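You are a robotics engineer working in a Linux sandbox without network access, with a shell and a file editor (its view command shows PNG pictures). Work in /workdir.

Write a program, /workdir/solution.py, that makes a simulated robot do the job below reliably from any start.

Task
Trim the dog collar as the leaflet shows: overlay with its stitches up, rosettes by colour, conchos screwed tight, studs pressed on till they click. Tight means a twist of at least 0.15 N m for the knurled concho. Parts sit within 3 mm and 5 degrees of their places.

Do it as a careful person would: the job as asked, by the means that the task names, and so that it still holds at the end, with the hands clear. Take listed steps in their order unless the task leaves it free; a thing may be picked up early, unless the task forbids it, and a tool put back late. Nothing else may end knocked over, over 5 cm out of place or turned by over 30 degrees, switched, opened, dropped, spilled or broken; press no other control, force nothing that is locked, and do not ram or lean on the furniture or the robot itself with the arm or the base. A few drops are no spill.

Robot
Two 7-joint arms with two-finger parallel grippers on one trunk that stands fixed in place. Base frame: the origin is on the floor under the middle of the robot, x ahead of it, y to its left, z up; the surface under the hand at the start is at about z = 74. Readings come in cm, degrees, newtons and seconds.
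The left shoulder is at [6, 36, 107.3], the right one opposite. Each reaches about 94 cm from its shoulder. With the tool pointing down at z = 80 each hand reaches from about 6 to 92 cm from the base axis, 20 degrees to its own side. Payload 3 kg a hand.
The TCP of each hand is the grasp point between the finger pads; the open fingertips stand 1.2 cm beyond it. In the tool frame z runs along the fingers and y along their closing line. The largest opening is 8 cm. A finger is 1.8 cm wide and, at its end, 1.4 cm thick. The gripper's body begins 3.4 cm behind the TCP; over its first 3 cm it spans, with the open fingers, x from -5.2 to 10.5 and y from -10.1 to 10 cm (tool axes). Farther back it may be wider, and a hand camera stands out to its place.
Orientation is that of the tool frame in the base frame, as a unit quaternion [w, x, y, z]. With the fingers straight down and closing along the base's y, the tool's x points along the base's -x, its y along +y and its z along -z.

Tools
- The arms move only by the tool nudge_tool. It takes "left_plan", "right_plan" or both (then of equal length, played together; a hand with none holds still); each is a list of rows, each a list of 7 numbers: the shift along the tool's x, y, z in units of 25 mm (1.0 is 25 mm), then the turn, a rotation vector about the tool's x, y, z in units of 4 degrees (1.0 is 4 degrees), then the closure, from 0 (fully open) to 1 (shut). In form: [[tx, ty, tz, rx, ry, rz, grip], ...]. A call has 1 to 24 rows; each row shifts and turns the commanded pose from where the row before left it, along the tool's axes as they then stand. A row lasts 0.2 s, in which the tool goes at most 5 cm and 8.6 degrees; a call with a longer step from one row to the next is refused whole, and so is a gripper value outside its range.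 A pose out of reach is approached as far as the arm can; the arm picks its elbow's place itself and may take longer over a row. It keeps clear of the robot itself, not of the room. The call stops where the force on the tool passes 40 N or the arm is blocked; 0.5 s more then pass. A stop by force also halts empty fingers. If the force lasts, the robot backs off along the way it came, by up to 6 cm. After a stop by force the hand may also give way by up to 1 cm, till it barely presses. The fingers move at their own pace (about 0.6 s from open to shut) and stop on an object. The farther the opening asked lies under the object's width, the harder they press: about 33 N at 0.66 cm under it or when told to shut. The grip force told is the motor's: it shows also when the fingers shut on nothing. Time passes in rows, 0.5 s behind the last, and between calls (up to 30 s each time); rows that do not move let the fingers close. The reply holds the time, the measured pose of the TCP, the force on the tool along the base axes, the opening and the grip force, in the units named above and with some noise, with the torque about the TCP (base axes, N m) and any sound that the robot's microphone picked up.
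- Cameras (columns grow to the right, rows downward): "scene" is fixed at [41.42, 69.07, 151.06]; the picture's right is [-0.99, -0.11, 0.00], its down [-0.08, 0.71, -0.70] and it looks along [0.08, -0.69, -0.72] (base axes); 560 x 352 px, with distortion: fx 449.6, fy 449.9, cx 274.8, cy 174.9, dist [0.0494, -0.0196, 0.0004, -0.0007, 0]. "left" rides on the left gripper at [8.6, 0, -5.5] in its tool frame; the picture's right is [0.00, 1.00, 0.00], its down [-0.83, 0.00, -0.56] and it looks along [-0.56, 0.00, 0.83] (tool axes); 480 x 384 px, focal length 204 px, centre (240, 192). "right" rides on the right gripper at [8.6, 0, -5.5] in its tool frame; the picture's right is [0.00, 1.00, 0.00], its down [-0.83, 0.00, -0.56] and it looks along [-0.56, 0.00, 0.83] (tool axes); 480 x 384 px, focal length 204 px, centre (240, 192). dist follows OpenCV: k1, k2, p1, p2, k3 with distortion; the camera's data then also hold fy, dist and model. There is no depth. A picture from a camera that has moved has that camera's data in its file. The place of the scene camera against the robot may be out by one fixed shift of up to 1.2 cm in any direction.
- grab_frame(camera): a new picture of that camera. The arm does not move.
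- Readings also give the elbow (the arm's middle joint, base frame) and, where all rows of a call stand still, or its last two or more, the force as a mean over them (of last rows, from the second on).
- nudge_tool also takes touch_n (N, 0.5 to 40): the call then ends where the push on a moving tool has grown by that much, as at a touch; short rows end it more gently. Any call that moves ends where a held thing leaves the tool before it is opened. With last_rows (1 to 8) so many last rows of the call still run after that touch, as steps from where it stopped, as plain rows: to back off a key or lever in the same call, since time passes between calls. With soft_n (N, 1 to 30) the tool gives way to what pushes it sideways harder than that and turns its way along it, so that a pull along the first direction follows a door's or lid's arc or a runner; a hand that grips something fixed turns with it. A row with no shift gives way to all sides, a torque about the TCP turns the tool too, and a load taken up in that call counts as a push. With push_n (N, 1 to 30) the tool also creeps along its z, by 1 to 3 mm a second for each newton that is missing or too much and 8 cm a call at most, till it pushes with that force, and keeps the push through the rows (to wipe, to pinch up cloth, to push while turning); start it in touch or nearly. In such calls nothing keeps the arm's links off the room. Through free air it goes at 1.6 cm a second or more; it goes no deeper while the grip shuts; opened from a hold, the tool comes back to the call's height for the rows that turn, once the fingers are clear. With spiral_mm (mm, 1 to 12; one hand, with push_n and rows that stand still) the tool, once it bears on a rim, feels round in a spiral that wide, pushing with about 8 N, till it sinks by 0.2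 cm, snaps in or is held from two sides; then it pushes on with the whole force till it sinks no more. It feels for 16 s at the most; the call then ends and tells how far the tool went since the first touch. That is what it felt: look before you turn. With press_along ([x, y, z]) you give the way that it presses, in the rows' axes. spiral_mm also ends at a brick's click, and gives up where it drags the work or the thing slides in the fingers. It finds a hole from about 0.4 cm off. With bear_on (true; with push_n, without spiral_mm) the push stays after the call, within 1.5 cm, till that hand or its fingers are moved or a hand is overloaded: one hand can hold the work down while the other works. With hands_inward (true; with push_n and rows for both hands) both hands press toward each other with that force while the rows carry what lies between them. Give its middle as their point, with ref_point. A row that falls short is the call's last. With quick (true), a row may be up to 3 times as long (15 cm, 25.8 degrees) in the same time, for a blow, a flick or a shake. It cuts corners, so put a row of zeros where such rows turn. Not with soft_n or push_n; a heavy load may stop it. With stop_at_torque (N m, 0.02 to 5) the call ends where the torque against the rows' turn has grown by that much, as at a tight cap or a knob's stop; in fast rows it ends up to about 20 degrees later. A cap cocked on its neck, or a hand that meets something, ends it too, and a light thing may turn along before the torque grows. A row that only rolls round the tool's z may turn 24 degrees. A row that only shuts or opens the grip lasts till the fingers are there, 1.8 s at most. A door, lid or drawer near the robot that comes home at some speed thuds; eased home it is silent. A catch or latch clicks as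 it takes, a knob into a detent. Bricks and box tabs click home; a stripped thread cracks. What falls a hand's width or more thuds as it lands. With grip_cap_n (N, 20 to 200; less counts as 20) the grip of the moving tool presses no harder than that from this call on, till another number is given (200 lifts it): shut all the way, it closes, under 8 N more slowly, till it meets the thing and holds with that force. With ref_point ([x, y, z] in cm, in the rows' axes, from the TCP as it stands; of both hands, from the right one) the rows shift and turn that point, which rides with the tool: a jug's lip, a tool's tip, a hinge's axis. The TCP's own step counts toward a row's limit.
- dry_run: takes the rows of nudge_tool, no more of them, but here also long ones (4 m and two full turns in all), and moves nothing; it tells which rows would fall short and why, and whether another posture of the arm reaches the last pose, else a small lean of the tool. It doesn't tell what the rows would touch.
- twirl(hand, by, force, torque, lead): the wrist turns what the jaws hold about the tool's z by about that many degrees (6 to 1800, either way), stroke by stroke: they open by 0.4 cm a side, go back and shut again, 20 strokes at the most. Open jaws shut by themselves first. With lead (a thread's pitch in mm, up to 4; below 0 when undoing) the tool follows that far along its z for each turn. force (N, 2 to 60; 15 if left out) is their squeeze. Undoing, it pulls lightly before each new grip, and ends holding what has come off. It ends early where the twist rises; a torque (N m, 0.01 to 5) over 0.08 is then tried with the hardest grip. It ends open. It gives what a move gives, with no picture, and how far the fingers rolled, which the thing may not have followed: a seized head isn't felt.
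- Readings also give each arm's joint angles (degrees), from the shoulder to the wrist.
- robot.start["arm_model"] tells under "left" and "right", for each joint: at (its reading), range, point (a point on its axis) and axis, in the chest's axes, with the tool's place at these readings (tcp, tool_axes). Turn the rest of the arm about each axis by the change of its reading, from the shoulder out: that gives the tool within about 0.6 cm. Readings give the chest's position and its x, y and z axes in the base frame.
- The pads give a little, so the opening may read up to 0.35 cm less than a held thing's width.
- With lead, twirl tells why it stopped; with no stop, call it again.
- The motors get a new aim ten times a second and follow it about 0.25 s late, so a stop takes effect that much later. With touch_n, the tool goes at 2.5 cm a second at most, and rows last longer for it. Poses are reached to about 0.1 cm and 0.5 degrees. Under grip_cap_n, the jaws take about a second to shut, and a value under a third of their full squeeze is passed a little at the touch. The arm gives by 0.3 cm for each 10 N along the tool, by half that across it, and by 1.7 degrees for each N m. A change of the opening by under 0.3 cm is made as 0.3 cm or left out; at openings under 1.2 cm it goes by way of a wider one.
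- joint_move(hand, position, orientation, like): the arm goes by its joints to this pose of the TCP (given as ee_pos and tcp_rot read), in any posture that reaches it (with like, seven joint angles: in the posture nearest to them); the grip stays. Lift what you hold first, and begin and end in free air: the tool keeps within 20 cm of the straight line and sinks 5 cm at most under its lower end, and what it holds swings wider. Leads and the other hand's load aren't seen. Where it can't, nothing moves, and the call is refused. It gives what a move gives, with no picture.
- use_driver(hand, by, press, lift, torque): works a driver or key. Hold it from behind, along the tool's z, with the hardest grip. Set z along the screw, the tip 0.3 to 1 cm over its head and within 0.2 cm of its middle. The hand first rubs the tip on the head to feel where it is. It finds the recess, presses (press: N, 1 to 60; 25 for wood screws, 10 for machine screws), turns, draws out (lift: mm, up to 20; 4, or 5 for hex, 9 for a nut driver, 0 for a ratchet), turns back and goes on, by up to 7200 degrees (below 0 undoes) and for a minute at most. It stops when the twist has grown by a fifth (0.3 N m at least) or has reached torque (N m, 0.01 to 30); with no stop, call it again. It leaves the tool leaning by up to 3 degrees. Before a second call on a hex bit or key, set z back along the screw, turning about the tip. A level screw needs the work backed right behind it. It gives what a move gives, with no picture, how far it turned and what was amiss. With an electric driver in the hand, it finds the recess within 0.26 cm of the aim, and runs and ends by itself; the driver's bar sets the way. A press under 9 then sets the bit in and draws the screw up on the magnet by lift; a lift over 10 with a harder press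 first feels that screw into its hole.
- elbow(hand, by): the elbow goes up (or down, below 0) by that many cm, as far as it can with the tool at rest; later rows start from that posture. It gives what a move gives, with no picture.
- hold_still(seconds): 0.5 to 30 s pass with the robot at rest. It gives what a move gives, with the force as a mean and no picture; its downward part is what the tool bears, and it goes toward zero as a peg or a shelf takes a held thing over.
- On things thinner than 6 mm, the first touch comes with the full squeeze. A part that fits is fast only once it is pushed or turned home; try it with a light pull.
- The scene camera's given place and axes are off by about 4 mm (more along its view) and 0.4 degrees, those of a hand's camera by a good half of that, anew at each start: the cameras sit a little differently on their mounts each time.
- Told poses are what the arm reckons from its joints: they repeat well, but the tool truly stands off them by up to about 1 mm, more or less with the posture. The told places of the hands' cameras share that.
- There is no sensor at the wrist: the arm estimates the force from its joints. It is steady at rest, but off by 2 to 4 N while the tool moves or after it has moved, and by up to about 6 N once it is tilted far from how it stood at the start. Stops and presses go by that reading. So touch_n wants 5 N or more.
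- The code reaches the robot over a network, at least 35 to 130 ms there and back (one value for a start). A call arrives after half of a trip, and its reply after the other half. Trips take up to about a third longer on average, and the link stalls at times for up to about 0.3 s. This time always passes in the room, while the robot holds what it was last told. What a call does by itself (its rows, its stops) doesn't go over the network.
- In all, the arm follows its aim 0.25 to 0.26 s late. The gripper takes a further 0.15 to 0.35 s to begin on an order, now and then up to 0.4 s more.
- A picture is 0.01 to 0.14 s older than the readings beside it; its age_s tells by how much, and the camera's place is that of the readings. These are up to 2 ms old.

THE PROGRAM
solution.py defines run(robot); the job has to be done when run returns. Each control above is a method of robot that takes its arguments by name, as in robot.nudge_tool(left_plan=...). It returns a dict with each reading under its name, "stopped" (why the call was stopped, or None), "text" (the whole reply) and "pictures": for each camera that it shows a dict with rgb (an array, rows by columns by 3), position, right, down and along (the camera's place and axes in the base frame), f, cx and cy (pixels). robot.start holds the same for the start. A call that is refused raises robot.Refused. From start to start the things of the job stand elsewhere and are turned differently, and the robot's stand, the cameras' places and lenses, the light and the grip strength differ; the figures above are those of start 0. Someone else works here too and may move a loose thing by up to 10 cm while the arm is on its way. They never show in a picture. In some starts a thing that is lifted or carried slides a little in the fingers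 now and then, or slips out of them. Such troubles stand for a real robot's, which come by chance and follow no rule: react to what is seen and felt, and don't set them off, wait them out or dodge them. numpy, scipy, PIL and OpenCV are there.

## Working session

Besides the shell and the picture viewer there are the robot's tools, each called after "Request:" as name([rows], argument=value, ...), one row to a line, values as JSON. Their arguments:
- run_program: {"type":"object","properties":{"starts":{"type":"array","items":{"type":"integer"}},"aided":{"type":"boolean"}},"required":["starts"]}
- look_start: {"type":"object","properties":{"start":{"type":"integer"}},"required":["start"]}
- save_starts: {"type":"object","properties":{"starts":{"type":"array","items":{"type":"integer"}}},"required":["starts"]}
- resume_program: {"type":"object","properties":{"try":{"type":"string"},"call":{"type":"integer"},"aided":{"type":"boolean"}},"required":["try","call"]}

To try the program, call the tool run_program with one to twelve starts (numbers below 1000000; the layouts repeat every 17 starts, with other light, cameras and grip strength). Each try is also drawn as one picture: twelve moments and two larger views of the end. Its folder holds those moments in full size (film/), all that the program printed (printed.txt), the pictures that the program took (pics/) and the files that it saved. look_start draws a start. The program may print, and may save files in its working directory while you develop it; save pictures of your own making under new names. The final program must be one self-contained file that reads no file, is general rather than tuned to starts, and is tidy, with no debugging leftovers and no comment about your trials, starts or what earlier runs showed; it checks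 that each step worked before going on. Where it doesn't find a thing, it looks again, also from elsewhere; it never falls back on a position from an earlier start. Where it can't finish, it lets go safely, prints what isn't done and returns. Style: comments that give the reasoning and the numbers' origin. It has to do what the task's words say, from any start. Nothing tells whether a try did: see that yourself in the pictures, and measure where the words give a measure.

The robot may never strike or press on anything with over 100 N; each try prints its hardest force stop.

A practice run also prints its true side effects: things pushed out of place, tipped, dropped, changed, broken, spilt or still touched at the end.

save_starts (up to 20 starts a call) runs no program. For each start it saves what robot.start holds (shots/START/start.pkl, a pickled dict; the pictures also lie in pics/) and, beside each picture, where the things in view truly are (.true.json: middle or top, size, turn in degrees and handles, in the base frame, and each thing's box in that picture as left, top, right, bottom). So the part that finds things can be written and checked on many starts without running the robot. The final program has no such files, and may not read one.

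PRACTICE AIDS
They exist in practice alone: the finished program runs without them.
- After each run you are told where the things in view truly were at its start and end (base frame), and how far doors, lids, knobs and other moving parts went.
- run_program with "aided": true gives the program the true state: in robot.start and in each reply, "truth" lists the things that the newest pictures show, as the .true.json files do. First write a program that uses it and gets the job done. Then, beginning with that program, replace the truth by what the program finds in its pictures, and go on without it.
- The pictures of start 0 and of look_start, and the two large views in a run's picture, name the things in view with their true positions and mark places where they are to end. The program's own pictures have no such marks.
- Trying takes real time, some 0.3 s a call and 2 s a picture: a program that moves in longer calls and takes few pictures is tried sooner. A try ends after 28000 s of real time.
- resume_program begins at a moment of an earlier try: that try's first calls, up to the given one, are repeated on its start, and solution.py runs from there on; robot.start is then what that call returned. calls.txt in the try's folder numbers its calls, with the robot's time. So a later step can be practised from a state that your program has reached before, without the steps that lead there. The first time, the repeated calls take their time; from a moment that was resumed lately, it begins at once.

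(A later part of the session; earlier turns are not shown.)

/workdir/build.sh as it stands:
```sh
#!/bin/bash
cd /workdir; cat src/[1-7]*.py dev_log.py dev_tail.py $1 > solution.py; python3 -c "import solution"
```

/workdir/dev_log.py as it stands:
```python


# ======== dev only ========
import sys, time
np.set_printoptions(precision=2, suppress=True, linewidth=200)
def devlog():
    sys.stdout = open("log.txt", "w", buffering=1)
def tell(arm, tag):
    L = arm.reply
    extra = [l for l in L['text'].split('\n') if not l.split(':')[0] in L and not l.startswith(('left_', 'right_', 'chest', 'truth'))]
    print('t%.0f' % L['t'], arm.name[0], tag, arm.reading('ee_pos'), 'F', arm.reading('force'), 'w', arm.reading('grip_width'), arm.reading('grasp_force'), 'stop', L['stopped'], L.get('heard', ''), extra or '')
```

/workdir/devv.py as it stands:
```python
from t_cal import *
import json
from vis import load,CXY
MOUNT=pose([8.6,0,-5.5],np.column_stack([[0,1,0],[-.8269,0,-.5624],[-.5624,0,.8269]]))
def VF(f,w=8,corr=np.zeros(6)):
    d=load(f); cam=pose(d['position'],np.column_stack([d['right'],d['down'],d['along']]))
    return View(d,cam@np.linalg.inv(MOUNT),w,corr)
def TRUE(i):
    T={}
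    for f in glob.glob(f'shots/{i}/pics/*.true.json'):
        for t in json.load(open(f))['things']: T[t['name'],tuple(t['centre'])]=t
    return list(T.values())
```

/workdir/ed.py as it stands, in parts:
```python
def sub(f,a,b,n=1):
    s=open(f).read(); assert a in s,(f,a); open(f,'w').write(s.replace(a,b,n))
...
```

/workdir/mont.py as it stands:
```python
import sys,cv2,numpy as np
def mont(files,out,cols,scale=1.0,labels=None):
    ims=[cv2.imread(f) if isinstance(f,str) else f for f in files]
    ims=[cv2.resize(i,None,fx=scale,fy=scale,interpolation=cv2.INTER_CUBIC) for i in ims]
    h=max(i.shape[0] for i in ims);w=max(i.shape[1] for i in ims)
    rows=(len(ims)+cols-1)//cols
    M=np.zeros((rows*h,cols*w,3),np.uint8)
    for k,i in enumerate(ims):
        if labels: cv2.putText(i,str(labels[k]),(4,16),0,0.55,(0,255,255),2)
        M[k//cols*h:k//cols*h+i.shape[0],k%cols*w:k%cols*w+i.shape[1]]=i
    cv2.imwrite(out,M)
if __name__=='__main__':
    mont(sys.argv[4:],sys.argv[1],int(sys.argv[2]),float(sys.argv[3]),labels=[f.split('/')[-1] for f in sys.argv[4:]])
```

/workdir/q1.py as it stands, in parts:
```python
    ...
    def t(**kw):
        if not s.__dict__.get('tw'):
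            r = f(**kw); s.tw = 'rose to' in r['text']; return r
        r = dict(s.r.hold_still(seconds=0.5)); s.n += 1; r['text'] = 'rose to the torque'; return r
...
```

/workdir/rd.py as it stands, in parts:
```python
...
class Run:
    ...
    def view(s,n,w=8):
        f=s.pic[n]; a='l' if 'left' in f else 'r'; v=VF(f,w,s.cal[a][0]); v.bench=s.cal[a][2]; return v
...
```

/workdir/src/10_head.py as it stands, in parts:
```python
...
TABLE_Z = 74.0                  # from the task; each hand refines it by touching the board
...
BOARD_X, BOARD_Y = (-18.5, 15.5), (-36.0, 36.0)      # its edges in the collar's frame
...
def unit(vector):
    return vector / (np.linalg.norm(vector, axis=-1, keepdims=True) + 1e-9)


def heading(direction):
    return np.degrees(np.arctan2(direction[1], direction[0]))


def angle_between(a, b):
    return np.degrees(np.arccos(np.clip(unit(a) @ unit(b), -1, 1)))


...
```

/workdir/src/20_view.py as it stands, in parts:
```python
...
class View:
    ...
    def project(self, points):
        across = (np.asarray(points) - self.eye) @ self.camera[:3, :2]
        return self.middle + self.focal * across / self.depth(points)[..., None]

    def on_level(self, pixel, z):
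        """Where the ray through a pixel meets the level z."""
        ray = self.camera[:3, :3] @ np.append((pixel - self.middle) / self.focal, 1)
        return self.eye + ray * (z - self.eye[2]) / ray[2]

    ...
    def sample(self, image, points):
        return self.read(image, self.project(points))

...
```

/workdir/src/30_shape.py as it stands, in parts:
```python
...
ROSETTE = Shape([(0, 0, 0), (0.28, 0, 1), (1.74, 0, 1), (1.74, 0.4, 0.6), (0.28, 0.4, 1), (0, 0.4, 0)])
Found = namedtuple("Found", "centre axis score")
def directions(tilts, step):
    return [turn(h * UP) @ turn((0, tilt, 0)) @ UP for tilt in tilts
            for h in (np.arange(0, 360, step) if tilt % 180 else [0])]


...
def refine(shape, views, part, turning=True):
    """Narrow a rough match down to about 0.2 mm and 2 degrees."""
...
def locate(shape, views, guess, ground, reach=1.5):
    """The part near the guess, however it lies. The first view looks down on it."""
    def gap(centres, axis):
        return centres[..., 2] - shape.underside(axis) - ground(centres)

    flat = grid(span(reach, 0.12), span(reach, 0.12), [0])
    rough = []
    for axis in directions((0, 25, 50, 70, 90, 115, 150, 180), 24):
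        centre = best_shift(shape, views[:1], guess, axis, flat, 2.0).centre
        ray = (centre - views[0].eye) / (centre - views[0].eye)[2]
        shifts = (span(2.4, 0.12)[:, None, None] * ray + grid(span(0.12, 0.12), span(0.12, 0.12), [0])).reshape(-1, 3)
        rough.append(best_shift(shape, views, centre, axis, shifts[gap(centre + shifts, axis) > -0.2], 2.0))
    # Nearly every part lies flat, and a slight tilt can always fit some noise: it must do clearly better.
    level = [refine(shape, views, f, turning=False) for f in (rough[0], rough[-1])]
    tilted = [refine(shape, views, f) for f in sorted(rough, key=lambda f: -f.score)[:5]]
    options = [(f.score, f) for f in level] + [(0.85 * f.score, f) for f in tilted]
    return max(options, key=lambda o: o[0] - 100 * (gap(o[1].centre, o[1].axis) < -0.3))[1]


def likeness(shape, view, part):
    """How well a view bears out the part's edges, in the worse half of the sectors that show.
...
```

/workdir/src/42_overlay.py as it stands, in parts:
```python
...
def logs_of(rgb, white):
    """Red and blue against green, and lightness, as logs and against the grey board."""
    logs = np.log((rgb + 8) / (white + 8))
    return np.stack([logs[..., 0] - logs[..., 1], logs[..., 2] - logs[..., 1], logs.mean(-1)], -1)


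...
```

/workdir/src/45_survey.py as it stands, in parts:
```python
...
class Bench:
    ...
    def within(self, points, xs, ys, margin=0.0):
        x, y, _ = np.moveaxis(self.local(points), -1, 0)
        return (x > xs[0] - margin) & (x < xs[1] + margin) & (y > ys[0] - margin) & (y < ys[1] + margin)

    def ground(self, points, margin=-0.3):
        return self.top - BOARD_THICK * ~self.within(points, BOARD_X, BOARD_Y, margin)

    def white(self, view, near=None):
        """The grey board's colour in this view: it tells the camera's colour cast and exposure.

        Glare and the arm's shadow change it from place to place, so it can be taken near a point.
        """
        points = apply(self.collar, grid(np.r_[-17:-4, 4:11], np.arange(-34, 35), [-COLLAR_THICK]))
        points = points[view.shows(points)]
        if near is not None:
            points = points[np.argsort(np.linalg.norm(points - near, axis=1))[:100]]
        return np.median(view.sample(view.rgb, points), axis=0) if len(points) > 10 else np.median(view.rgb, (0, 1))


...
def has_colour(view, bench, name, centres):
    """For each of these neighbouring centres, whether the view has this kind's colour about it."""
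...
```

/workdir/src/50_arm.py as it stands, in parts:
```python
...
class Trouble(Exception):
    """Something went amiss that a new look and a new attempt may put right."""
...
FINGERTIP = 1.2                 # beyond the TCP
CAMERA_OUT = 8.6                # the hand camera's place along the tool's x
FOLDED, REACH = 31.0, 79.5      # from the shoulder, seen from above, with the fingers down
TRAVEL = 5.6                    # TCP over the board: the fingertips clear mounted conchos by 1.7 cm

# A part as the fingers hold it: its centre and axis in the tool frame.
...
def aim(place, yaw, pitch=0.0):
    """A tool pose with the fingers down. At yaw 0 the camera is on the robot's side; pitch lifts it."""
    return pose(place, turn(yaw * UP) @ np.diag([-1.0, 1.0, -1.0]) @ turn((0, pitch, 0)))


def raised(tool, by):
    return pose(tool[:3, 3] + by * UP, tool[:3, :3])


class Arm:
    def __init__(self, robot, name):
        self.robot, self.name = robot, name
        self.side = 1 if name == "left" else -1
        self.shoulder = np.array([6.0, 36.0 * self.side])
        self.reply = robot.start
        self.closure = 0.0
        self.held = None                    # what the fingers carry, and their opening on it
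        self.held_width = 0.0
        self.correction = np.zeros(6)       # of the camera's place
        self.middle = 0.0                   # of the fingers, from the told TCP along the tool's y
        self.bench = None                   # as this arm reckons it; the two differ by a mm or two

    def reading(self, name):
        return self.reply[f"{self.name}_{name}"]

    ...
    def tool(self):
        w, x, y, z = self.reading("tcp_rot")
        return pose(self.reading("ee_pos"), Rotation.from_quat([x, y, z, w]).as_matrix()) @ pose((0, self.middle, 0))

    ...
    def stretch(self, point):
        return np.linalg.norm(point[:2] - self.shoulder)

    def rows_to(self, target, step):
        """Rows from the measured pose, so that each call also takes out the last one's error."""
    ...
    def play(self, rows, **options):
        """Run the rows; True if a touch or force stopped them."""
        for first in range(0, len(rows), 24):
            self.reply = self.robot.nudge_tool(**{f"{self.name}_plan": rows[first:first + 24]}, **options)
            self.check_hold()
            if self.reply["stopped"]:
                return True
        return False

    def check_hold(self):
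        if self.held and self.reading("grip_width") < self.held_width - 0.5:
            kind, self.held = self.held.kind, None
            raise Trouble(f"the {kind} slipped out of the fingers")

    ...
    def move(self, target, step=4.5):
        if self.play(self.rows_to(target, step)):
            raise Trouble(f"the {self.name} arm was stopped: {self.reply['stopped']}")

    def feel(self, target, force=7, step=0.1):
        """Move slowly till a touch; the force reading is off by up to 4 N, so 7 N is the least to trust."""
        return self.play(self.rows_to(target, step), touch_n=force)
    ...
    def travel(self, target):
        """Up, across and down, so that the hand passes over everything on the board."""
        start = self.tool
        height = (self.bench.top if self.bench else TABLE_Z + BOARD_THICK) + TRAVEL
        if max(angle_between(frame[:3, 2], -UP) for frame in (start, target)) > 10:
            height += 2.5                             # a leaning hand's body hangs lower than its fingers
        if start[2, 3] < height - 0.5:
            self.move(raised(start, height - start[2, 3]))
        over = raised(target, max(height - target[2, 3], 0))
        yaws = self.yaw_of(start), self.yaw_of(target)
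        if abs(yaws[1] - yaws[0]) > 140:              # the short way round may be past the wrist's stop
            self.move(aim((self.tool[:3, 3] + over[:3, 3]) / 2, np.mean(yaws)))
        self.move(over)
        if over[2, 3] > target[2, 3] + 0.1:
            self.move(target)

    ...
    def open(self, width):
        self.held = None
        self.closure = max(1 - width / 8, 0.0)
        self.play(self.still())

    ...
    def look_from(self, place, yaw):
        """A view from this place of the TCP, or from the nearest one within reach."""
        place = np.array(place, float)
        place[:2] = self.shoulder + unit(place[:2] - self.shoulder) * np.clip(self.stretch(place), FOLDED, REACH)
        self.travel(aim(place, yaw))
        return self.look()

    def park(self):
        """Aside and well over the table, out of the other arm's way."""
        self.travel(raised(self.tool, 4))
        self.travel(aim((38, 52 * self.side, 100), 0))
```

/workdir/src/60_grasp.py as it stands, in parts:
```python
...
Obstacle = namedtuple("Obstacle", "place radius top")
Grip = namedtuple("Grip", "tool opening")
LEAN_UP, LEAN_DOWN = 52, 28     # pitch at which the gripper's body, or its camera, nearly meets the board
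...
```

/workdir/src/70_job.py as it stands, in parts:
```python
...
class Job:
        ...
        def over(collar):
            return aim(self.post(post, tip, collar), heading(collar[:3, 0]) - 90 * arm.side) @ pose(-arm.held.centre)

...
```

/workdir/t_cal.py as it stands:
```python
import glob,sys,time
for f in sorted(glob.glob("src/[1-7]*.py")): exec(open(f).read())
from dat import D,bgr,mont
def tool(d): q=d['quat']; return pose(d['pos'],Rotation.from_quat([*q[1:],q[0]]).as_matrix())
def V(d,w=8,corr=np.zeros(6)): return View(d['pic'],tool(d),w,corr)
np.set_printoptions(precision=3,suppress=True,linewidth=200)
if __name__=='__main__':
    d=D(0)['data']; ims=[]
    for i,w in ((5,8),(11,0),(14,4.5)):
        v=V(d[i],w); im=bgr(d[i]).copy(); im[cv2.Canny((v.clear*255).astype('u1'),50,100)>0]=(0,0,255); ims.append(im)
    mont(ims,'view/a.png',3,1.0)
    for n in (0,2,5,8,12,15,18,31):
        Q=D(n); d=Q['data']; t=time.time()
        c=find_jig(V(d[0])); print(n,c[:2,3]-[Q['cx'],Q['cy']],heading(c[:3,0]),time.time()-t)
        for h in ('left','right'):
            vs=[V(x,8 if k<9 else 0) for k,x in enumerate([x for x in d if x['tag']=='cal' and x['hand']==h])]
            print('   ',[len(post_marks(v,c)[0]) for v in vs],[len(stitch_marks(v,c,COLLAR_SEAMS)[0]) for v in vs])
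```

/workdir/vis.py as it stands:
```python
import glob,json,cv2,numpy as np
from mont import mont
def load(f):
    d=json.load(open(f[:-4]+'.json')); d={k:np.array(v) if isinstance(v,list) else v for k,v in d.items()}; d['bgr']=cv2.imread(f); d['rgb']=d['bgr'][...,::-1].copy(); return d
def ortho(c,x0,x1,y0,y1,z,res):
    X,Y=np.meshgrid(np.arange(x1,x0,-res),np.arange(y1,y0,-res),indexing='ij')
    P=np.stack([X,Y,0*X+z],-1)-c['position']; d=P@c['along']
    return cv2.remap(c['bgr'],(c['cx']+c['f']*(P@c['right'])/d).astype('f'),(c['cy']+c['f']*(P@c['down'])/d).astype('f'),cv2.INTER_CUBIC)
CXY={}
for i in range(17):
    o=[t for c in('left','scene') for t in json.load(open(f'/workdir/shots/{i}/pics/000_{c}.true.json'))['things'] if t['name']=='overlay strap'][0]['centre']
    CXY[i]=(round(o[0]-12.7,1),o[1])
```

View /workdir/view/a.png

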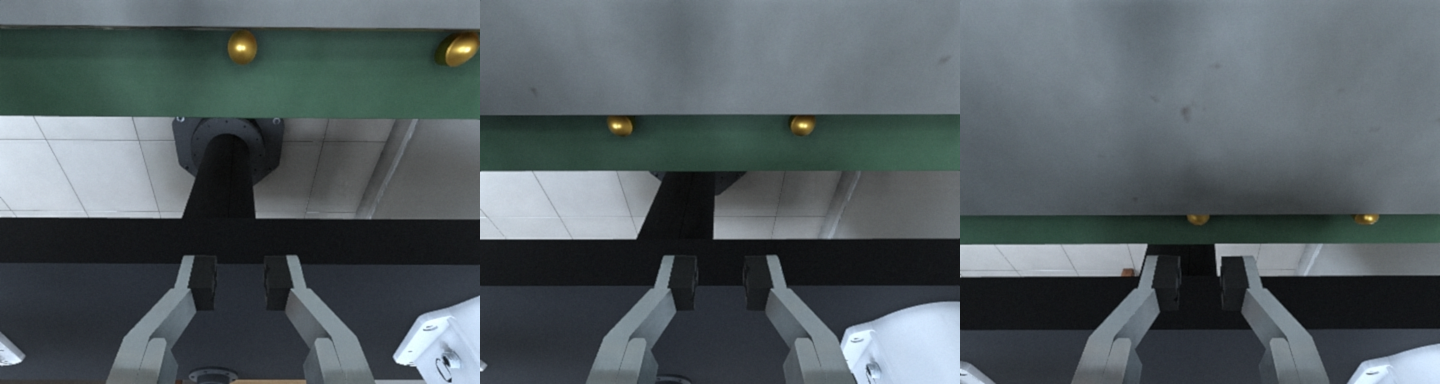

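```bash
cd /workdir && cat > x_reach.py <<'E'
def run(robot):
    import pickle
    out=[]
    arms=[Arm(robot,'left'),Arm(robot,'right')]
    for a in arms: a.park()
    for a in arms:
        a.travel(aim((45,15*a.side,84),-70*a.side))
        for x,y,yaw,p in product((26,32,38,44,52,60),(-30,-15,0,15,30),(-185,-150,-120,-90,-60,-30,0,30,60),(-28,-14,0,30,52)):
            if p==-14 and yaw not in (-185,0): continue
            rows=a.rows_to(aim((x,y*a.side,77),yaw*a.side,p),10)
            if len(rows)>24: continue
            r=robot.dry_run(**{a.name+'_plan':rows})
            out.append((a.name,x,y,yaw,p,len(rows),{k:v for k,v in r.items() if k not in('pictures',)}))
        a.park()
    pickle.dump((out,robot.start['arm_model']),open('reach.pkl','wb'))
E
./build.sh x_reach.py; python3 - <<'E'
from rd import *
R=Run('014_start102')
for ns in ((123,126),(266,269)):
    vs=[R.view(n) for n in ns]; b=vs[0].bench
    g=np.array([64,7.5 if ns[0]<200 else 23.5,76.4])
    p=locate(ROSETTE,vs,g,b.ground); print(p,[likeness(ROSETTE,v,p) for v in vs],[has_colour(v,b,'teal rosette',p.centre[None]) for v in vs],[v.tool[:3,3] for v in vs])
    for v in vs:
        rings = p.centre + 0.6 * ROSETTE.radius * np.array(directions([90], 30))
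        print(np.percentile(logs_of(v.sample(v.rgb, rings), b.white(v, p.centre)),(10,90),axis=0).round(2).tolist())
mont([R.pic[n] for n in (123,126,266,269)],'view/a.png',2,1.0)
E
```

```text
Found(centre=array([63.855,  7.458, 76.39 ]), axis=array([ 0.,  0., -1.]), score=np.float64(8.288372674298515)) [np.float64(0.62200680661701), np.float64(0.8973657710228041)] [array([False]), array([ True])] [array([71.768,  2.656, 80.715]), array([66.207, -0.342, 81.005])]
[[-1.04, -0.07, -2.56], [0.1, 0.06, -0.12]]
[[-1.16, 0.03, -0.3], [-0.85, 0.04, -0.19]]
Found(centre=array([63.88 , 23.515, 76.37 ]), axis=array([ 0.,  0., -1.]), score=np.float64(8.729094973476592)) [np.float64(0.7626944195155468), np.float64(0.8721347077111714)] [array([False]), array([ True])] [array([63.756, 14.488, 80.808]), array([58.483, 18.111, 80.999])]
[[-0.93, -0.08, -2.63], [0.13, 0.06, 0.12]]
[[-1.37, 0.02, -0.34], [-1.04, 0.03, -0.19]]
```

View /workdir/view/a.png

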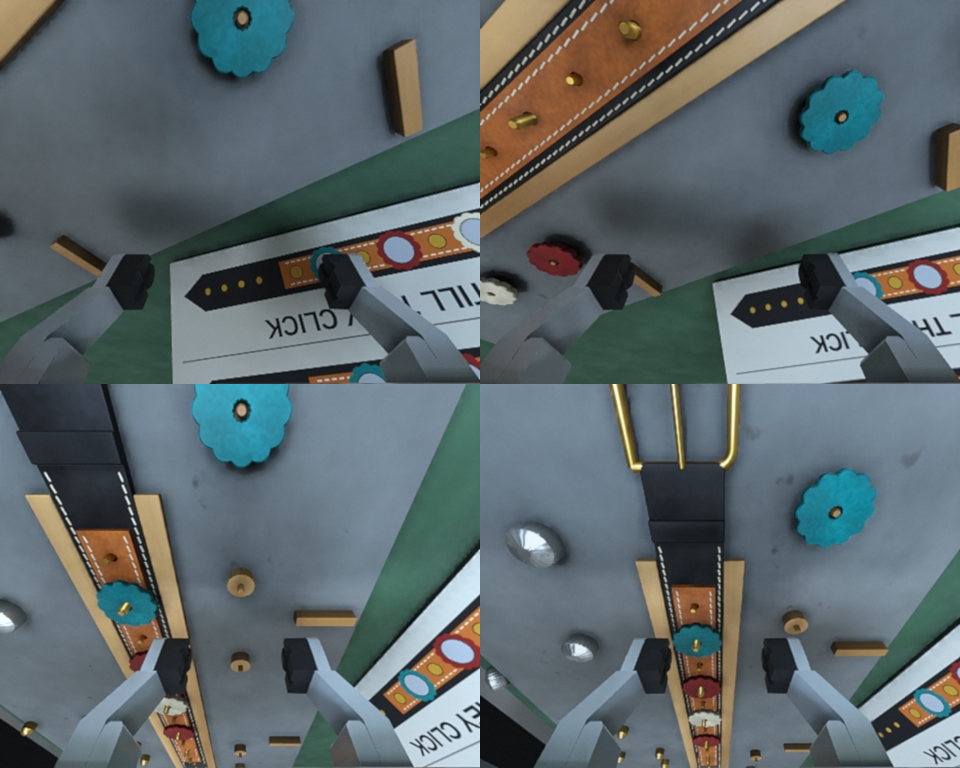

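Request:
run_program(starts=[2])

```text
start 2: the program ran to its end; ended at 148 s after 2290 calls; force stops 0; side effects: none; picture: runs/015_start2/film.png
truly, at the start (base frame, cm): overlay strap middle [74.7, -8.5, 76.3], turned -90.0 degrees; teal leather rosette middle [69.0, 13.5, 76.4], turned -90.0 degrees; red leather rosette middle [69.0, -22.5, 76.4], turned -90.0 degrees; cream leather rosette middle [69.0, -30.5, 76.4], turned -90.0 degrees; red leather rosette middle [69.0, 5.5, 76.4], turned -90.0 degrees; teal leather rosette middle [69.0, -2.5, 76.4], turned -90.0 degrees; knurled concho middle [53.9, 17.1, 76.1], turned -40.0 degrees; knurled concho middle [55.1, 11.0, 76.1], turned -128.0 degrees; knurled concho middle [55.1, -2.5, 76.1], turned -40.0 degrees; knurled concho middle [43.7, 10.9, 76.1], turned -104.0 degrees; knurled concho middle [48.8, -4.1, 76.1], turned 65.0 degrees; brass stud middle [57.4, -17.8, 76.0], turned 8.0 degrees; brass stud middle [51.6, -21.5, 76.0], turned 67.0 degrees; brass stud middle [56.7, -27.1, 76.0], turned -159.0 degrees; brass stud middle [44.2, -19.7, 76.0], turned 92.0 degrees; brass stud middle [40.7, -24.6, 74.6], turned -65.0 degrees
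truly, at the end (base frame, cm): overlay strap middle [74.7, -8.5, 76.3], turned -90.0 degrees; teal leather rosette middle [69.0, 13.5, 76.4], turned -90.0 degrees; red leather rosette middle [69.0, -22.5, 76.4], turned -90.0 degrees; cream leather rosette middle [69.0, -30.5, 76.4], turned -90.0 degrees; red leather rosette middle [69.0, 5.5, 76.4], turned -90.0 degrees; teal leather rosette middle [69.0, -2.5, 76.4], turned -90.0 degrees; knurled concho middle [53.9, 17.1, 76.1], turned -40.0 degrees; knurled concho middle [55.1, 11.0, 76.1], turned -128.0 degrees; knurled concho middle [55.1, -2.5, 76.1], turned -40.0 degrees; knurled concho middle [43.7, 10.9, 76.1], turned -104.0 degrees; knurled concho middle [48.8, -4.1, 76.1], turned 65.0 degrees; brass stud middle [57.4, -17.8, 76.0], turned 8.0 degrees; brass stud middle [51.6, -21.5, 76.0], turned 67.0 degrees; brass stud middle [56.7, -27.1, 76.0], turned -159.0 degrees; brass stud middle [44.2, -19.7, 76.0], turned 92.0 degrees; brass stud middle [40.7, -24.6, 74.6], turned -65.0 degrees
```

```bash
cd /workdir && python3 - <<'E'
import pickle,collections,re
out,model=pickle.load(open('runs/015_start2/reach.pkl','rb'))
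print(model['left'])
c=collections.Counter(re.sub(r'-?\d+\.?\d*','N',o[-1]['text']) for o in out)
for k,v in c.most_common(14): print(v,k[:420].replace('\n',' | '))
E
```

```text
{'at': [18.15, 1.15, 4.61, 118.4, -0.1, 60.43, 22.86], 'range': [[-164.0, 164.0], [-99.0, 99.0], [-164.0, 164.0], [6.0, 174.0], [-164.0, 164.0], [-33.0, 179.0], [-209.0, 119.0]], 'point': [[6.0, 36.0, 0.0], [6.0, 36.0, 0.0], [6.6, 35.8, 31.59], [14.21, 32.61, 31.43], [48.76, 18.1, 19.68], [48.76, 18.1, 19.68], [56.88, 14.68, 8.98]], 'axis': [[0.0, 0.0, -1.0], [0.3115, 0.9502, 0.0], [-0.019, 0.0062, -0.9998], [0.3868, 0.9222, -0.0016], [-0.802, 0.3373, 0.493], [0.3876, 0.9218, -0.0001], [-0.0005, 0.0003, 1.0]], 'slides': [False, False, False, False, False, False, False], 'tcp': [56.88, 14.68, -1.02], 'tool_axes': [[-1.0, -0.0009, -0.0005], [-0.0009, 1.0, -0.0003], [0.0005, -0.0003, -1.0]]}
2024 every row is in reach
33 left hand would fall short: row N, N (row N: the arm is stretched; short by N cm and N degrees; no clear posture reaches the last pose from here)
32 right hand would fall short: row N, N (row N: the arm is stretched; short by N cm and N degrees; no clear posture reaches the last pose from here)
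28 left hand would fall short: row N (row N: the arm is stretched; short by N cm and N degrees; no clear posture reaches the last pose from here; it does with the tool turned by [N, N, N] degrees about the base axes)
28 right hand would fall short: row N (row N: the arm is stretched; short by N cm and N degrees; no clear posture reaches the last pose from here; it does with the tool turned by [N, N, N] degrees about the base axes)
16 left hand would fall short: row N (row N: the arm is stretched; short by N cm and N degrees; no clear posture reaches the last pose from here)
16 right hand would fall short: row N, N, N (row N: the arm is stretched; short by N cm and N degrees; no clear posture reaches the last pose from here)
15 right hand would fall short: row N (row N: the arm is stretched; short by N cm and N degrees; no clear posture reaches the last pose from here)
14 left hand would fall short: row N, N, N (row N: the arm is stretched; short by N cm and N degrees; no clear posture reaches the last pose from here)
9 left hand would fall short: row N (row N: the arm would meet the robot's body; short by N cm and N degrees; no clear posture reaches the last pose from here; it does with the tool turned by [N, N, N] degrees about the base axes)
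7 right hand would fall short: row N (row N: the arm would meet the robot's body; short by N cm and N degrees; no clear posture reaches the last pose from here; it does with the tool turned by [N, N, N] degrees about the base axes)
4 left hand would fall short: row N (row N: the arm would meet the other arm; short by N cm and N degrees; no clear posture reaches the last pose from here; it does with the tool turned by [N, N, N] degrees about the base axes)
4 left hand would fall short: row N, N (row N: the arm would meet the robot's body; short by N cm and N degrees; no clear posture reaches the last pose from here; it does with the tool turned by [N, N, N] degrees about the base axes)
4 left hand would fall short: row N (row N: joint N at its end (N is at the shoulder); short by N cm and N degrees; no clear posture reaches the last pose from here; it does with the tool turned by [N, N, N] degrees about the base axes)
```

```bash
cd /workdir && python3 - <<'E'
import pickle,collections,re
out,model=pickle.load(open('runs/015_start2/reach.pkl','rb'))
D={o[:5]:o[-1]['text'] for o in out}
def ch(t):
    if t is None: return ' '
    if 'every row' in t: return '.'
    if 'stretched' in t: return 'S'
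    if "body" in t: return 'B'
    if 'other arm' in t: return 'O'
    m=re.search(r'joint (\d)',t); return m[1] if m else '?'
yaws=(-185,-150,-120,-90,-60,-30,0,30,60)
for a in ('left',):
  for p in (-28,0,30,52):
    print(a,'pitch',p,' y=-30,-15,0,15,30; yaws',yaws)
    for x in (26,32,38,44,52,60): print(x,' | '.join(''.join(ch(D.get((a,x,y,yaw,p))) for yaw in yaws) for y in (-30,-15,0,15,30)))
print(sum(ch(t)!=ch(D.get(('right',)+k[1:])) for k,t in D.items() if k[0]=='left'))
E
grep -n "dry_run" runs/014_start104/calls.txt | sed -n '1,3p;30,70p' | tr '\n' ' '; tail -5 runs/014_start104/calls.txt
```

```text
left pitch -28  y=-30,-15,0,15,30; yaws (-185, -150, -120, -90, -60, -30, 0, 30, 60)
26 ....B.BBO | ......... | ......... | ......... | .....BBB.
32 ........O | ......... | ......... | ......... | .........
38 ......... | ......... | ......... | ......... | .........
44 S.......7 | ......... | ......... | ......... | .........
52 SS.....SS | ......... | ......... | ......... | .........
60 SSS...SSS | S........ | ......... | ......... | .........
left pitch 0  y=-30,-15,0,15,30; yaws (-185, -150, -120, -90, -60, -30, 0, 30, 60)
26 ........O | ......... | ......... | ......... | .........
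32 ......... | ......... | ......... | ......... | .........
38 ......... | ......... | ......... | ......... | .........
44 ......... | ......... | ......... | ......... | .........
52 ......... | ......... | ......... | ......... | .........
60 SSSSSSSSS | ......... | ......... | ......... | .........
left pitch 30  y=-30,-15,0,15,30; yaws (-185, -150, -120, -90, -60, -30, 0, 30, 60)
26 ...B..... | ......... | ......... | ......... | 4B.......
32 ...SS.... | ......... | ......... | ......... | .........
38 ...SSS... | ......... | ......... | ......... | .........
44 ..SSSSS.. | ......... | ......... | ......... | .........
52 .SSSSSSS. | ......... | ......... | ......... | .........
60 .SSSSSSSS | ...SSSS.. | ......... | ......... | .........
left pitch 52  y=-30,-15,0,15,30; yaws (-185, -150, -120, -90, -60, -30, 0, 30, 60)
26 OOOSSS... | ..O...... | ......... | ......... | BBB......
32 OOOSSS... | ......... | ......... | ......... | B........
38 ..SSSSS.. | ......... | ......... | ......... | 5........
44 ..SSSSS.. | ....SS... | ......... | ......... | 5........
52 .SSSSSSS. | ...SSSS.. | ......... | ......... | 5........
60 .SSSSSSSS | ..SSSSSS. | ....SSS.. | ......... | 5........
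2
119:119 132.3 s dry_run 152:152 168.4 s dry_run 185:185 208.4 s dry_run 674:674 779.9 s dry_run 675:675 780.0 s dry_run 676:676 780.0 s dry_run 677:677 780.1 s dry_run 678:678 780.2 s dry_run 679:679 780.2 s dry_run 680:680 780.3 s dry_run 681:681 780.4 s dry_run 682:682 780.5 s dry_run 683:683 780.5 s dry_run 684:684 780.6 s dry_run 685:685 780.6 s dry_run 686:686 780.7 s dry_run 687:687 780.8 s dry_run 688:688 780.8 s dry_run 689:689 780.9 s dry_run 690:690 781.0 s dry_run 691:691 781.0 s dry_run 692:692 781.1 s dry_run 693:693 781.1 s dry_run 694:694 781.2 s dry_run 695:695 781.2 s dry_run 696:696 781.3 s dry_run 697:697 781.4 s dry_run 698:698 781.4 s dry_run 699:699 781.6 s dry_run 710:710 792.2 s dry_run 711:711 792.3 s dry_run 712:712 792.3 s dry_run 713:713 792.4 s dry_run 714:714 792.4 s dry_run 715:715 792.5 s dry_run 716:716 792.5 s dry_run 717:717 792.6 s dry_run 718:718 792.6 s dry_run 719:719 792.7 s dry_run 720:720 792.8 s dry_run 721:721 792.8 s dry_run 722:722 792.9 s dry_run 723:723 792.9 s dry_run 724:724 793.0 s dry_run 1185 820.5 s dry_run
1186 820.5 s dry_run
1187 820.6 s dry_run
1188 820.6 s dry_run
1189 820.7 s dry_run
```

```bash
cd /workdir && ls runs/014_start104/film; python3 - <<'E'
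from rd import *
R=Run('014_start104')
for n in list(R.pic)[-7:]:
    v=R.view(n); print(n,v.tool[:3,3],heading(v.tool[:3,1])-90)
E
python3 mont.py view/a.png 2 1.0 $(ls runs/014_start104/film/*.png | tail -4)
```

```text
00_0s.png
01_37s.png
02_61s.png
03_96s.png
04_123s.png
05_174s.png
06_217s.png
07_302s.png
08_456s.png
09_629s.png
10_736s.png
11_821s.png
631 [ 48.05  -19.963  80.978] 30.293557577554267
634 [ 47.628 -26.46   80.96 ] 30.347590962979808
641 [ 40.354 -24.562  82.614] 29.946708741698515
655 [ 38.716 -24.784  91.48 ] 8.034441936185615
658 [ 44.824 -19.728  82.921] 37.377514817948494
661 [ 47.793 -24.858  80.825] 45.17016091532801
704 [ 40.46  -24.44   79.015] 21.55990795583199
```

View /workdir/view/a.png

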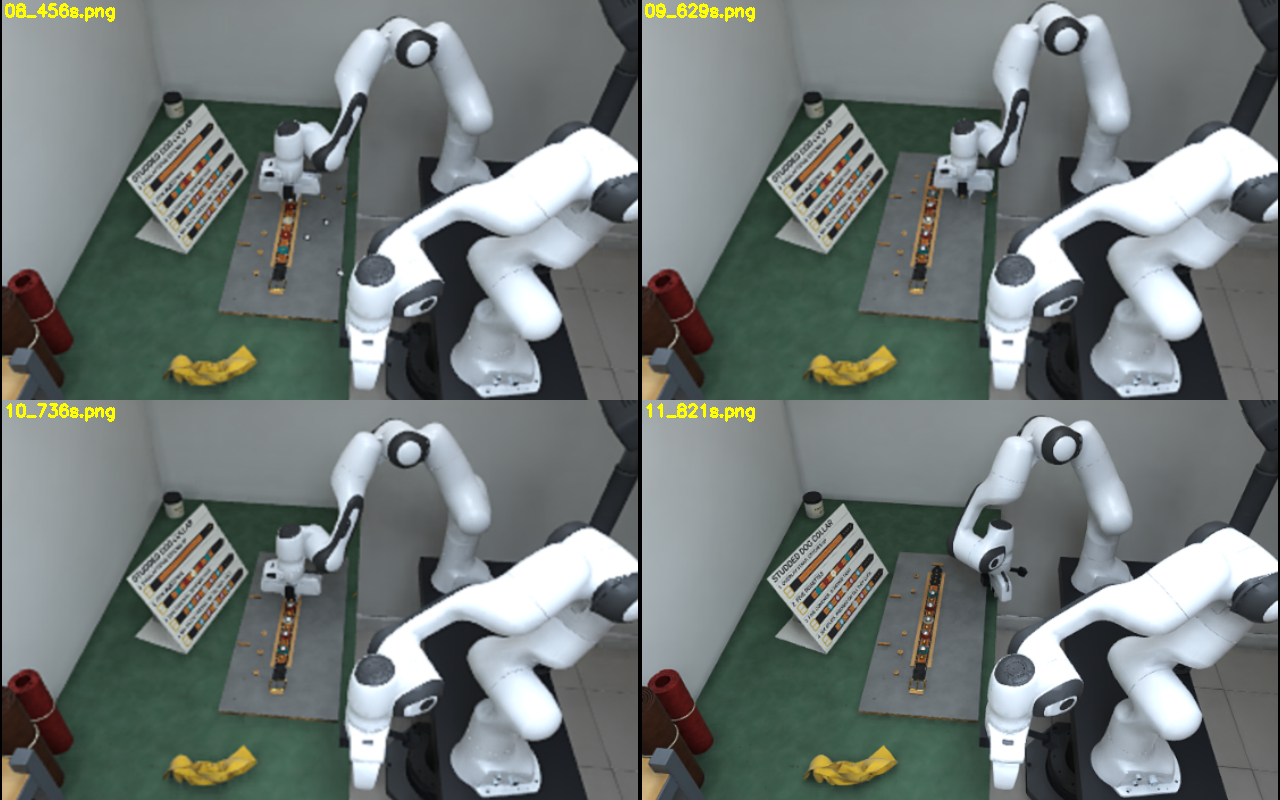

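```bash
cd /workdir && python3 - <<'E'
import pickle,numpy as np
from scipy.spatial.transform import Rotation as R
from scipy.optimize import least_squares
_,M=pickle.load(open('runs/015_start2/reach.pkl','rb')); m=M['left']; print(M['right']['range'],M['right']['at'])
def fk(q):
    p=np.array(m['tcp']);A=np.array(m['tool_axes']).T
    for i in range(6,-1,-1):
        r=R.from_rotvec(np.radians(q[i]-m['at'][i])*np.array(m['axis'][i])).as_matrix(); p=r@(p-m['point'][i])+m['point'][i]; A=r@A
    return p+[0,0,107.28],A
for s in (28,32,36,40,45,50,55,60,70,78):
    row=[]
    for lam in (0,14,28,40,52):
        def f(x):
            p,A=fk([0,x[0],0,x[1],0,x[2],0]); return [p[0]-6-s,p[2]-77,(A[0,2]-np.sin(np.radians(lam)))*30]
        x=least_squares(f,[10,120,50-lam]).x; row.append('%4.0f(j4 %3.0f)'%(x[2],x[1]))
    print(s,*row)
E
```

```text
[[-164.0, 164.0], [-99.0, 99.0], [-164.0, 164.0], [6.0, 174.0], [-164.0, 164.0], [-33.0, 179.0], [-209.0, 119.0]] [-1.59, -5.7, 0.44, 121.6, 0.06, 64.12, -1.18]
28   -5(j4 174)  -32(j4 178)   49(j4 236)   26(j4 240)    6(j4 247)
32   -0(j4 167)  -26(j4 172)  -54(j4 173)  -78(j4 170)  -97(j4 165)
36    4(j4 161)  -21(j4 166)  -47(j4 168)  -69(j4 166)  -89(j4 162)
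40    8(j4 154)  -16(j4 160)  -41(j4 163)  -62(j4 162)  -81(j4 158)
45   13(j4 145)  -10(j4 152)  -34(j4 155)  -54(j4 155)  -73(j4 152)
50   18(j4 135)   -4(j4 143)  -28(j4 147)  -47(j4 147)  -65(j4 145)
55   23(j4 125)    1(j4 134)  -21(j4 138)  -40(j4 139)  -58(j4 137)
60   28(j4 114)    7(j4 123)  -16(j4 129)  -34(j4 131)  -51(j4 129)
70   41(j4  88)   19(j4 100)   -3(j4 108)  -21(j4 110)  -38(j4 110)
78   57(j4  54)   31(j4  75)    8(j4  86)  -10(j4  90)  -26(j4  90)
```

```bash
cd /workdir
cat ed.py; cp -r src src_v14; python3 - <<'E'
from ed import *
# ---- arm
f='src/50_arm.py'
sub(f,'''TRAVEL = 5.6                    # TCP over the board: the fingertips clear mounted conchos by 1.7 cm
''','''EASY = (42.0, 70.0)             # the stretch that leaves the wrist room to lean
WRIST = 20.7                    # from the TCP back to the wrist's joints, by the arm's model
TRAVEL = 5.6                    # TCP over the board: the fingertips clear mounted conchos by 1.7 cm
''')
sub(f,'''CAMERA_OUT = 8.6                # the hand camera's place along the tool's x
''','')
sub(f,'''        self.shoulder = np.array([6.0, 36.0 * self.side])
        self.reply = robot.start
''','''        self.shoulder = np.array([6.0, 36.0 * self.side, 107.3])
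        self.reply = robot.start
        self.posture = self.reading("joint angles")
        self.clicked = False
''')
sub(f,'''        return np.linalg.norm(point[:2] - self.shoulder)
''','''        return np.linalg.norm((point - self.shoulder)[:2])

    def strain(self, points):
        """By how much the worst of the points is too near or too far for an easy reach."""
        return max(0, *(max((EASY[0] - s) / 2, s - EASY[1]) for s in map(self.stretch, points)))

    def suits(self, tool):
        """Whether the pose is in reach and leaves the wrist clear of its stop, where it would flip over.

        By the arm's model, joint 6 stands at the stretch less 32 with the fingers down on the table,
        loses 1.7 degrees for each that the hand leans towards the shoulder, and ends at -33.
        """
        place, fingers = tool[:3, 3], tool[:3, 2]
        lean = np.degrees(np.arcsin(fingers[:2] @ unit((place - self.shoulder)[:2])))
        return (self.stretch(place) > FOLDED and self.stretch(place) - 32 - 1.7 * lean > -15
                and np.linalg.norm(place - WRIST * fingers - self.shoulder) < REACH + 2)
''')
sub(f,'''            self.check_hold()
            if self.reply["stopped"]:''','''            self.clicked |= "snap" in (self.reply.get("heard") or "")
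            self.check_hold()
            if self.reply["stopped"]:''')
sub(f,'''            raise Trouble(f"the {self.name} arm was stopped: {self.reply['stopped']}")
''','''            raise Trouble(f"the {self.name} arm was stopped: {self.reply['stopped']}")
        if np.linalg.norm((self.tool - target)[:3, 3]) > 2.5 or angle_between(self.tool[:3, 2], target[:3, 2]) > 8:
            raise Trouble(f"the {self.name} arm fell short")
''')
sub(f,'''        if start[2, 3] < height - 0.5:
            self.move(raised(start, height - start[2, 3]))
''','''        step = 2.5 if self.held else 4.5              # a part that slips out shouldn't be flung far
        if start[2, 3] < height - 0.5:
            self.move(raised(start, height - start[2, 3]), step)
''')
sub(f,'''np.mean(yaws)))
        self.move(over)
        if over[2, 3] > target[2, 3] + 0.1:
            self.move(target)''','''np.mean(yaws)), step)
        self.move(over, step)
        if over[2, 3] > target[2, 3] + 0.1:
            self.move(target, step)''')
sub(f,'''        place[:2] = self.shoulder + unit(place[:2] - self.shoulder) * np.clip(self.stretch(place), FOLDED, REACH)
''','''        outward = unit((place - self.shoulder) * (1, 1, 0))
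        place += outward * (np.clip(self.stretch(place), FOLDED, REACH) - self.stretch(place))
''')
sub(f,'''    def park(self):''','''    def unflip(self):
        """Return to the starting posture if the wrist has turned over, which halves its reach."""
        if abs(self.reading("joint angles")[4]) > 100:
            self.play(self.rows_to(raised(self.tool, TABLE_Z + 24 - self.tool[2, 3]), 3))
            self.reply = self.robot.joint_move(hand=self.name, position=[45, 25 * self.side, TABLE_Z + 30],
                                               orientation=[0, 0, 1, 0], like=self.posture)

    def park(self):''')
f='src/45_survey.py'
sub(f,'''    def white(self, view, near=None):''','''    def hides(self, view, centre):
        """Whether the board stands between the camera and the foot of a part on the table."""
        foot = np.append(centre[:2], self.ground(centre, 0))
        return foot[2] < self.top and self.within(view.on_level(view.project(foot), self.top), BOARD_X, BOARD_Y)

    def white(self, view, near=None):''')
f='src/30_shape.py'
sub(f,'''    options = [(f.score, f)''','''    # The wall's edges fit as well with the part end for end, so that is always tried too.
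    best = max(tilted, key=lambda f: f.score)
    tilted.append(refine(shape, views, Found(best.centre + 2 * shape.waist * best.axis, -best.axis, 0)))
    options = [(f.score, f)''')
E
sed -i 's/^Grip = namedtuple("Grip", "tool opening")/Grip = namedtuple("Grip", "tool opening width")/' src/60_grasp.py; grep -n "joint" runs/014_start5/log.txt | head -2
```

```text
def sub(f,a,b,n=1):
    s=open(f).read(); assert a in s,(f,a); open(f,'w').write(s.replace(a,b,n))
def between(f,a,b,new):
    s=open(f).read(); i=s.index(a); j=s.index(b,i) if b else len(s); open(f,'w').write(s[:i]+new+s[j:])
```

```bash
cd /workdir && python3 - <<'E'
from devv import *
import pickle,collections
out,model=pickle.load(open('runs/015_start2/reach.pkl','rb'))
class Rb: start={'left_joint angles':0,'right_joint angles':0}
A={n:Arm(Rb,n) for n in('left','right')}
c=collections.Counter()
for n,x,y,yaw,p,_,r in out:
    a=A[n]; t=aim((x,y*a.side,77),yaw*a.side,p); ok='every row' in r['text']; s=a.suits(t); c[ok,bool(s)]+=1
    if s and not ok and n=='left': print(x,y,yaw,p,'%.1f'%np.linalg.norm(t[:3,3]-WRIST*t[:3,2]-a.shoulder),r['text'][28:130])
print(c)
E
```

```text
26 -30 -185 52 67.0 row 15, 16 (row 15: the arm would meet the other arm; short by 1.9 cm and 5.0 degrees; no clear postur
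26 -30 -150 52 76.4 row 10, 11, 12 (row 10: the arm would meet the other arm; short by 0.5 cm and 1.0 degrees; no clear po
26 -30 -90 30 79.9 row 5 (row 5: the arm would meet the robot's body; short by 1.2 cm and 1.0 degrees; no clear posture r
26 -30 -60 -28 60.7 row 5 (row 5: the arm would meet the robot's body; short by 0.3 cm and 0.0 degrees; no clear posture r
26 -30 0 -28 67.9 row 10 (row 10: the arm would meet the robot's body; short by 1.7 cm and 3.0 degrees; no clear posture
26 -30 0 -14 68.4 row 9 (row 9: the arm would meet the robot's body; short by 1.5 cm and 2.0 degrees; no clear posture r
26 -30 30 -28 72.8 row 13 (row 13: the arm would meet the robot's body; short by 3.4 cm and 7.0 degrees; no clear posture
26 -30 60 -28 76.9 row 16, 17 (row 16: the arm would meet the other arm; short by 2.8 cm and 7.0 degrees; another posture
26 -30 60 0 69.6 row 17 (row 17: the arm would meet the other arm; short by 2.3 cm and 6.0 degrees; another posture of 
26 -15 -120 52 68.5 row 9 (row 9: the arm would meet the other arm; short by 0.5 cm and 1.0 degrees; no clear posture reac
32 -30 -185 52 67.6 row 16 (row 16: the arm would meet the other arm; short by 1.5 cm and 4.0 degrees; no clear posture re
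32 -30 -150 52 77.1 row 12 (row 12: the arm would meet the other arm; short by 3.3 cm and 7.0 degrees; no clear posture re
32 -30 60 -28 78.3 row 16, 17 (row 16: the arm would meet the other arm; short by 1.1 cm and 3.0 degrees; another posture
44 -15 -30 52 80.8 row 9 (row 9: the arm is stretched; short by 1.5 cm and 3.0 degrees; no clear posture reaches the last
52 -30 -150 30 81.2 row 11 (row 11: the arm is stretched; short by 0.5 cm and 1.0 degrees; no clear posture reaches the la
52 -30 30 -28 81.1 row 13 (row 13: the arm is stretched; short by 0.3 cm and 1.0 degrees; no clear posture reaches the la
60 -30 0 -28 80.4 row 10 (row 10: the arm is stretched; short by 0.3 cm and 0.0 degrees; no clear posture reaches the la
60 0 0 52 80.9 row 11 (row 11: the arm is stretched; short by 1.4 cm and 5.0 degrees; no clear posture reaches the la
Counter({(True, True): 1599, (True, False): 425, (False, False): 221, (False, True): 35})
```

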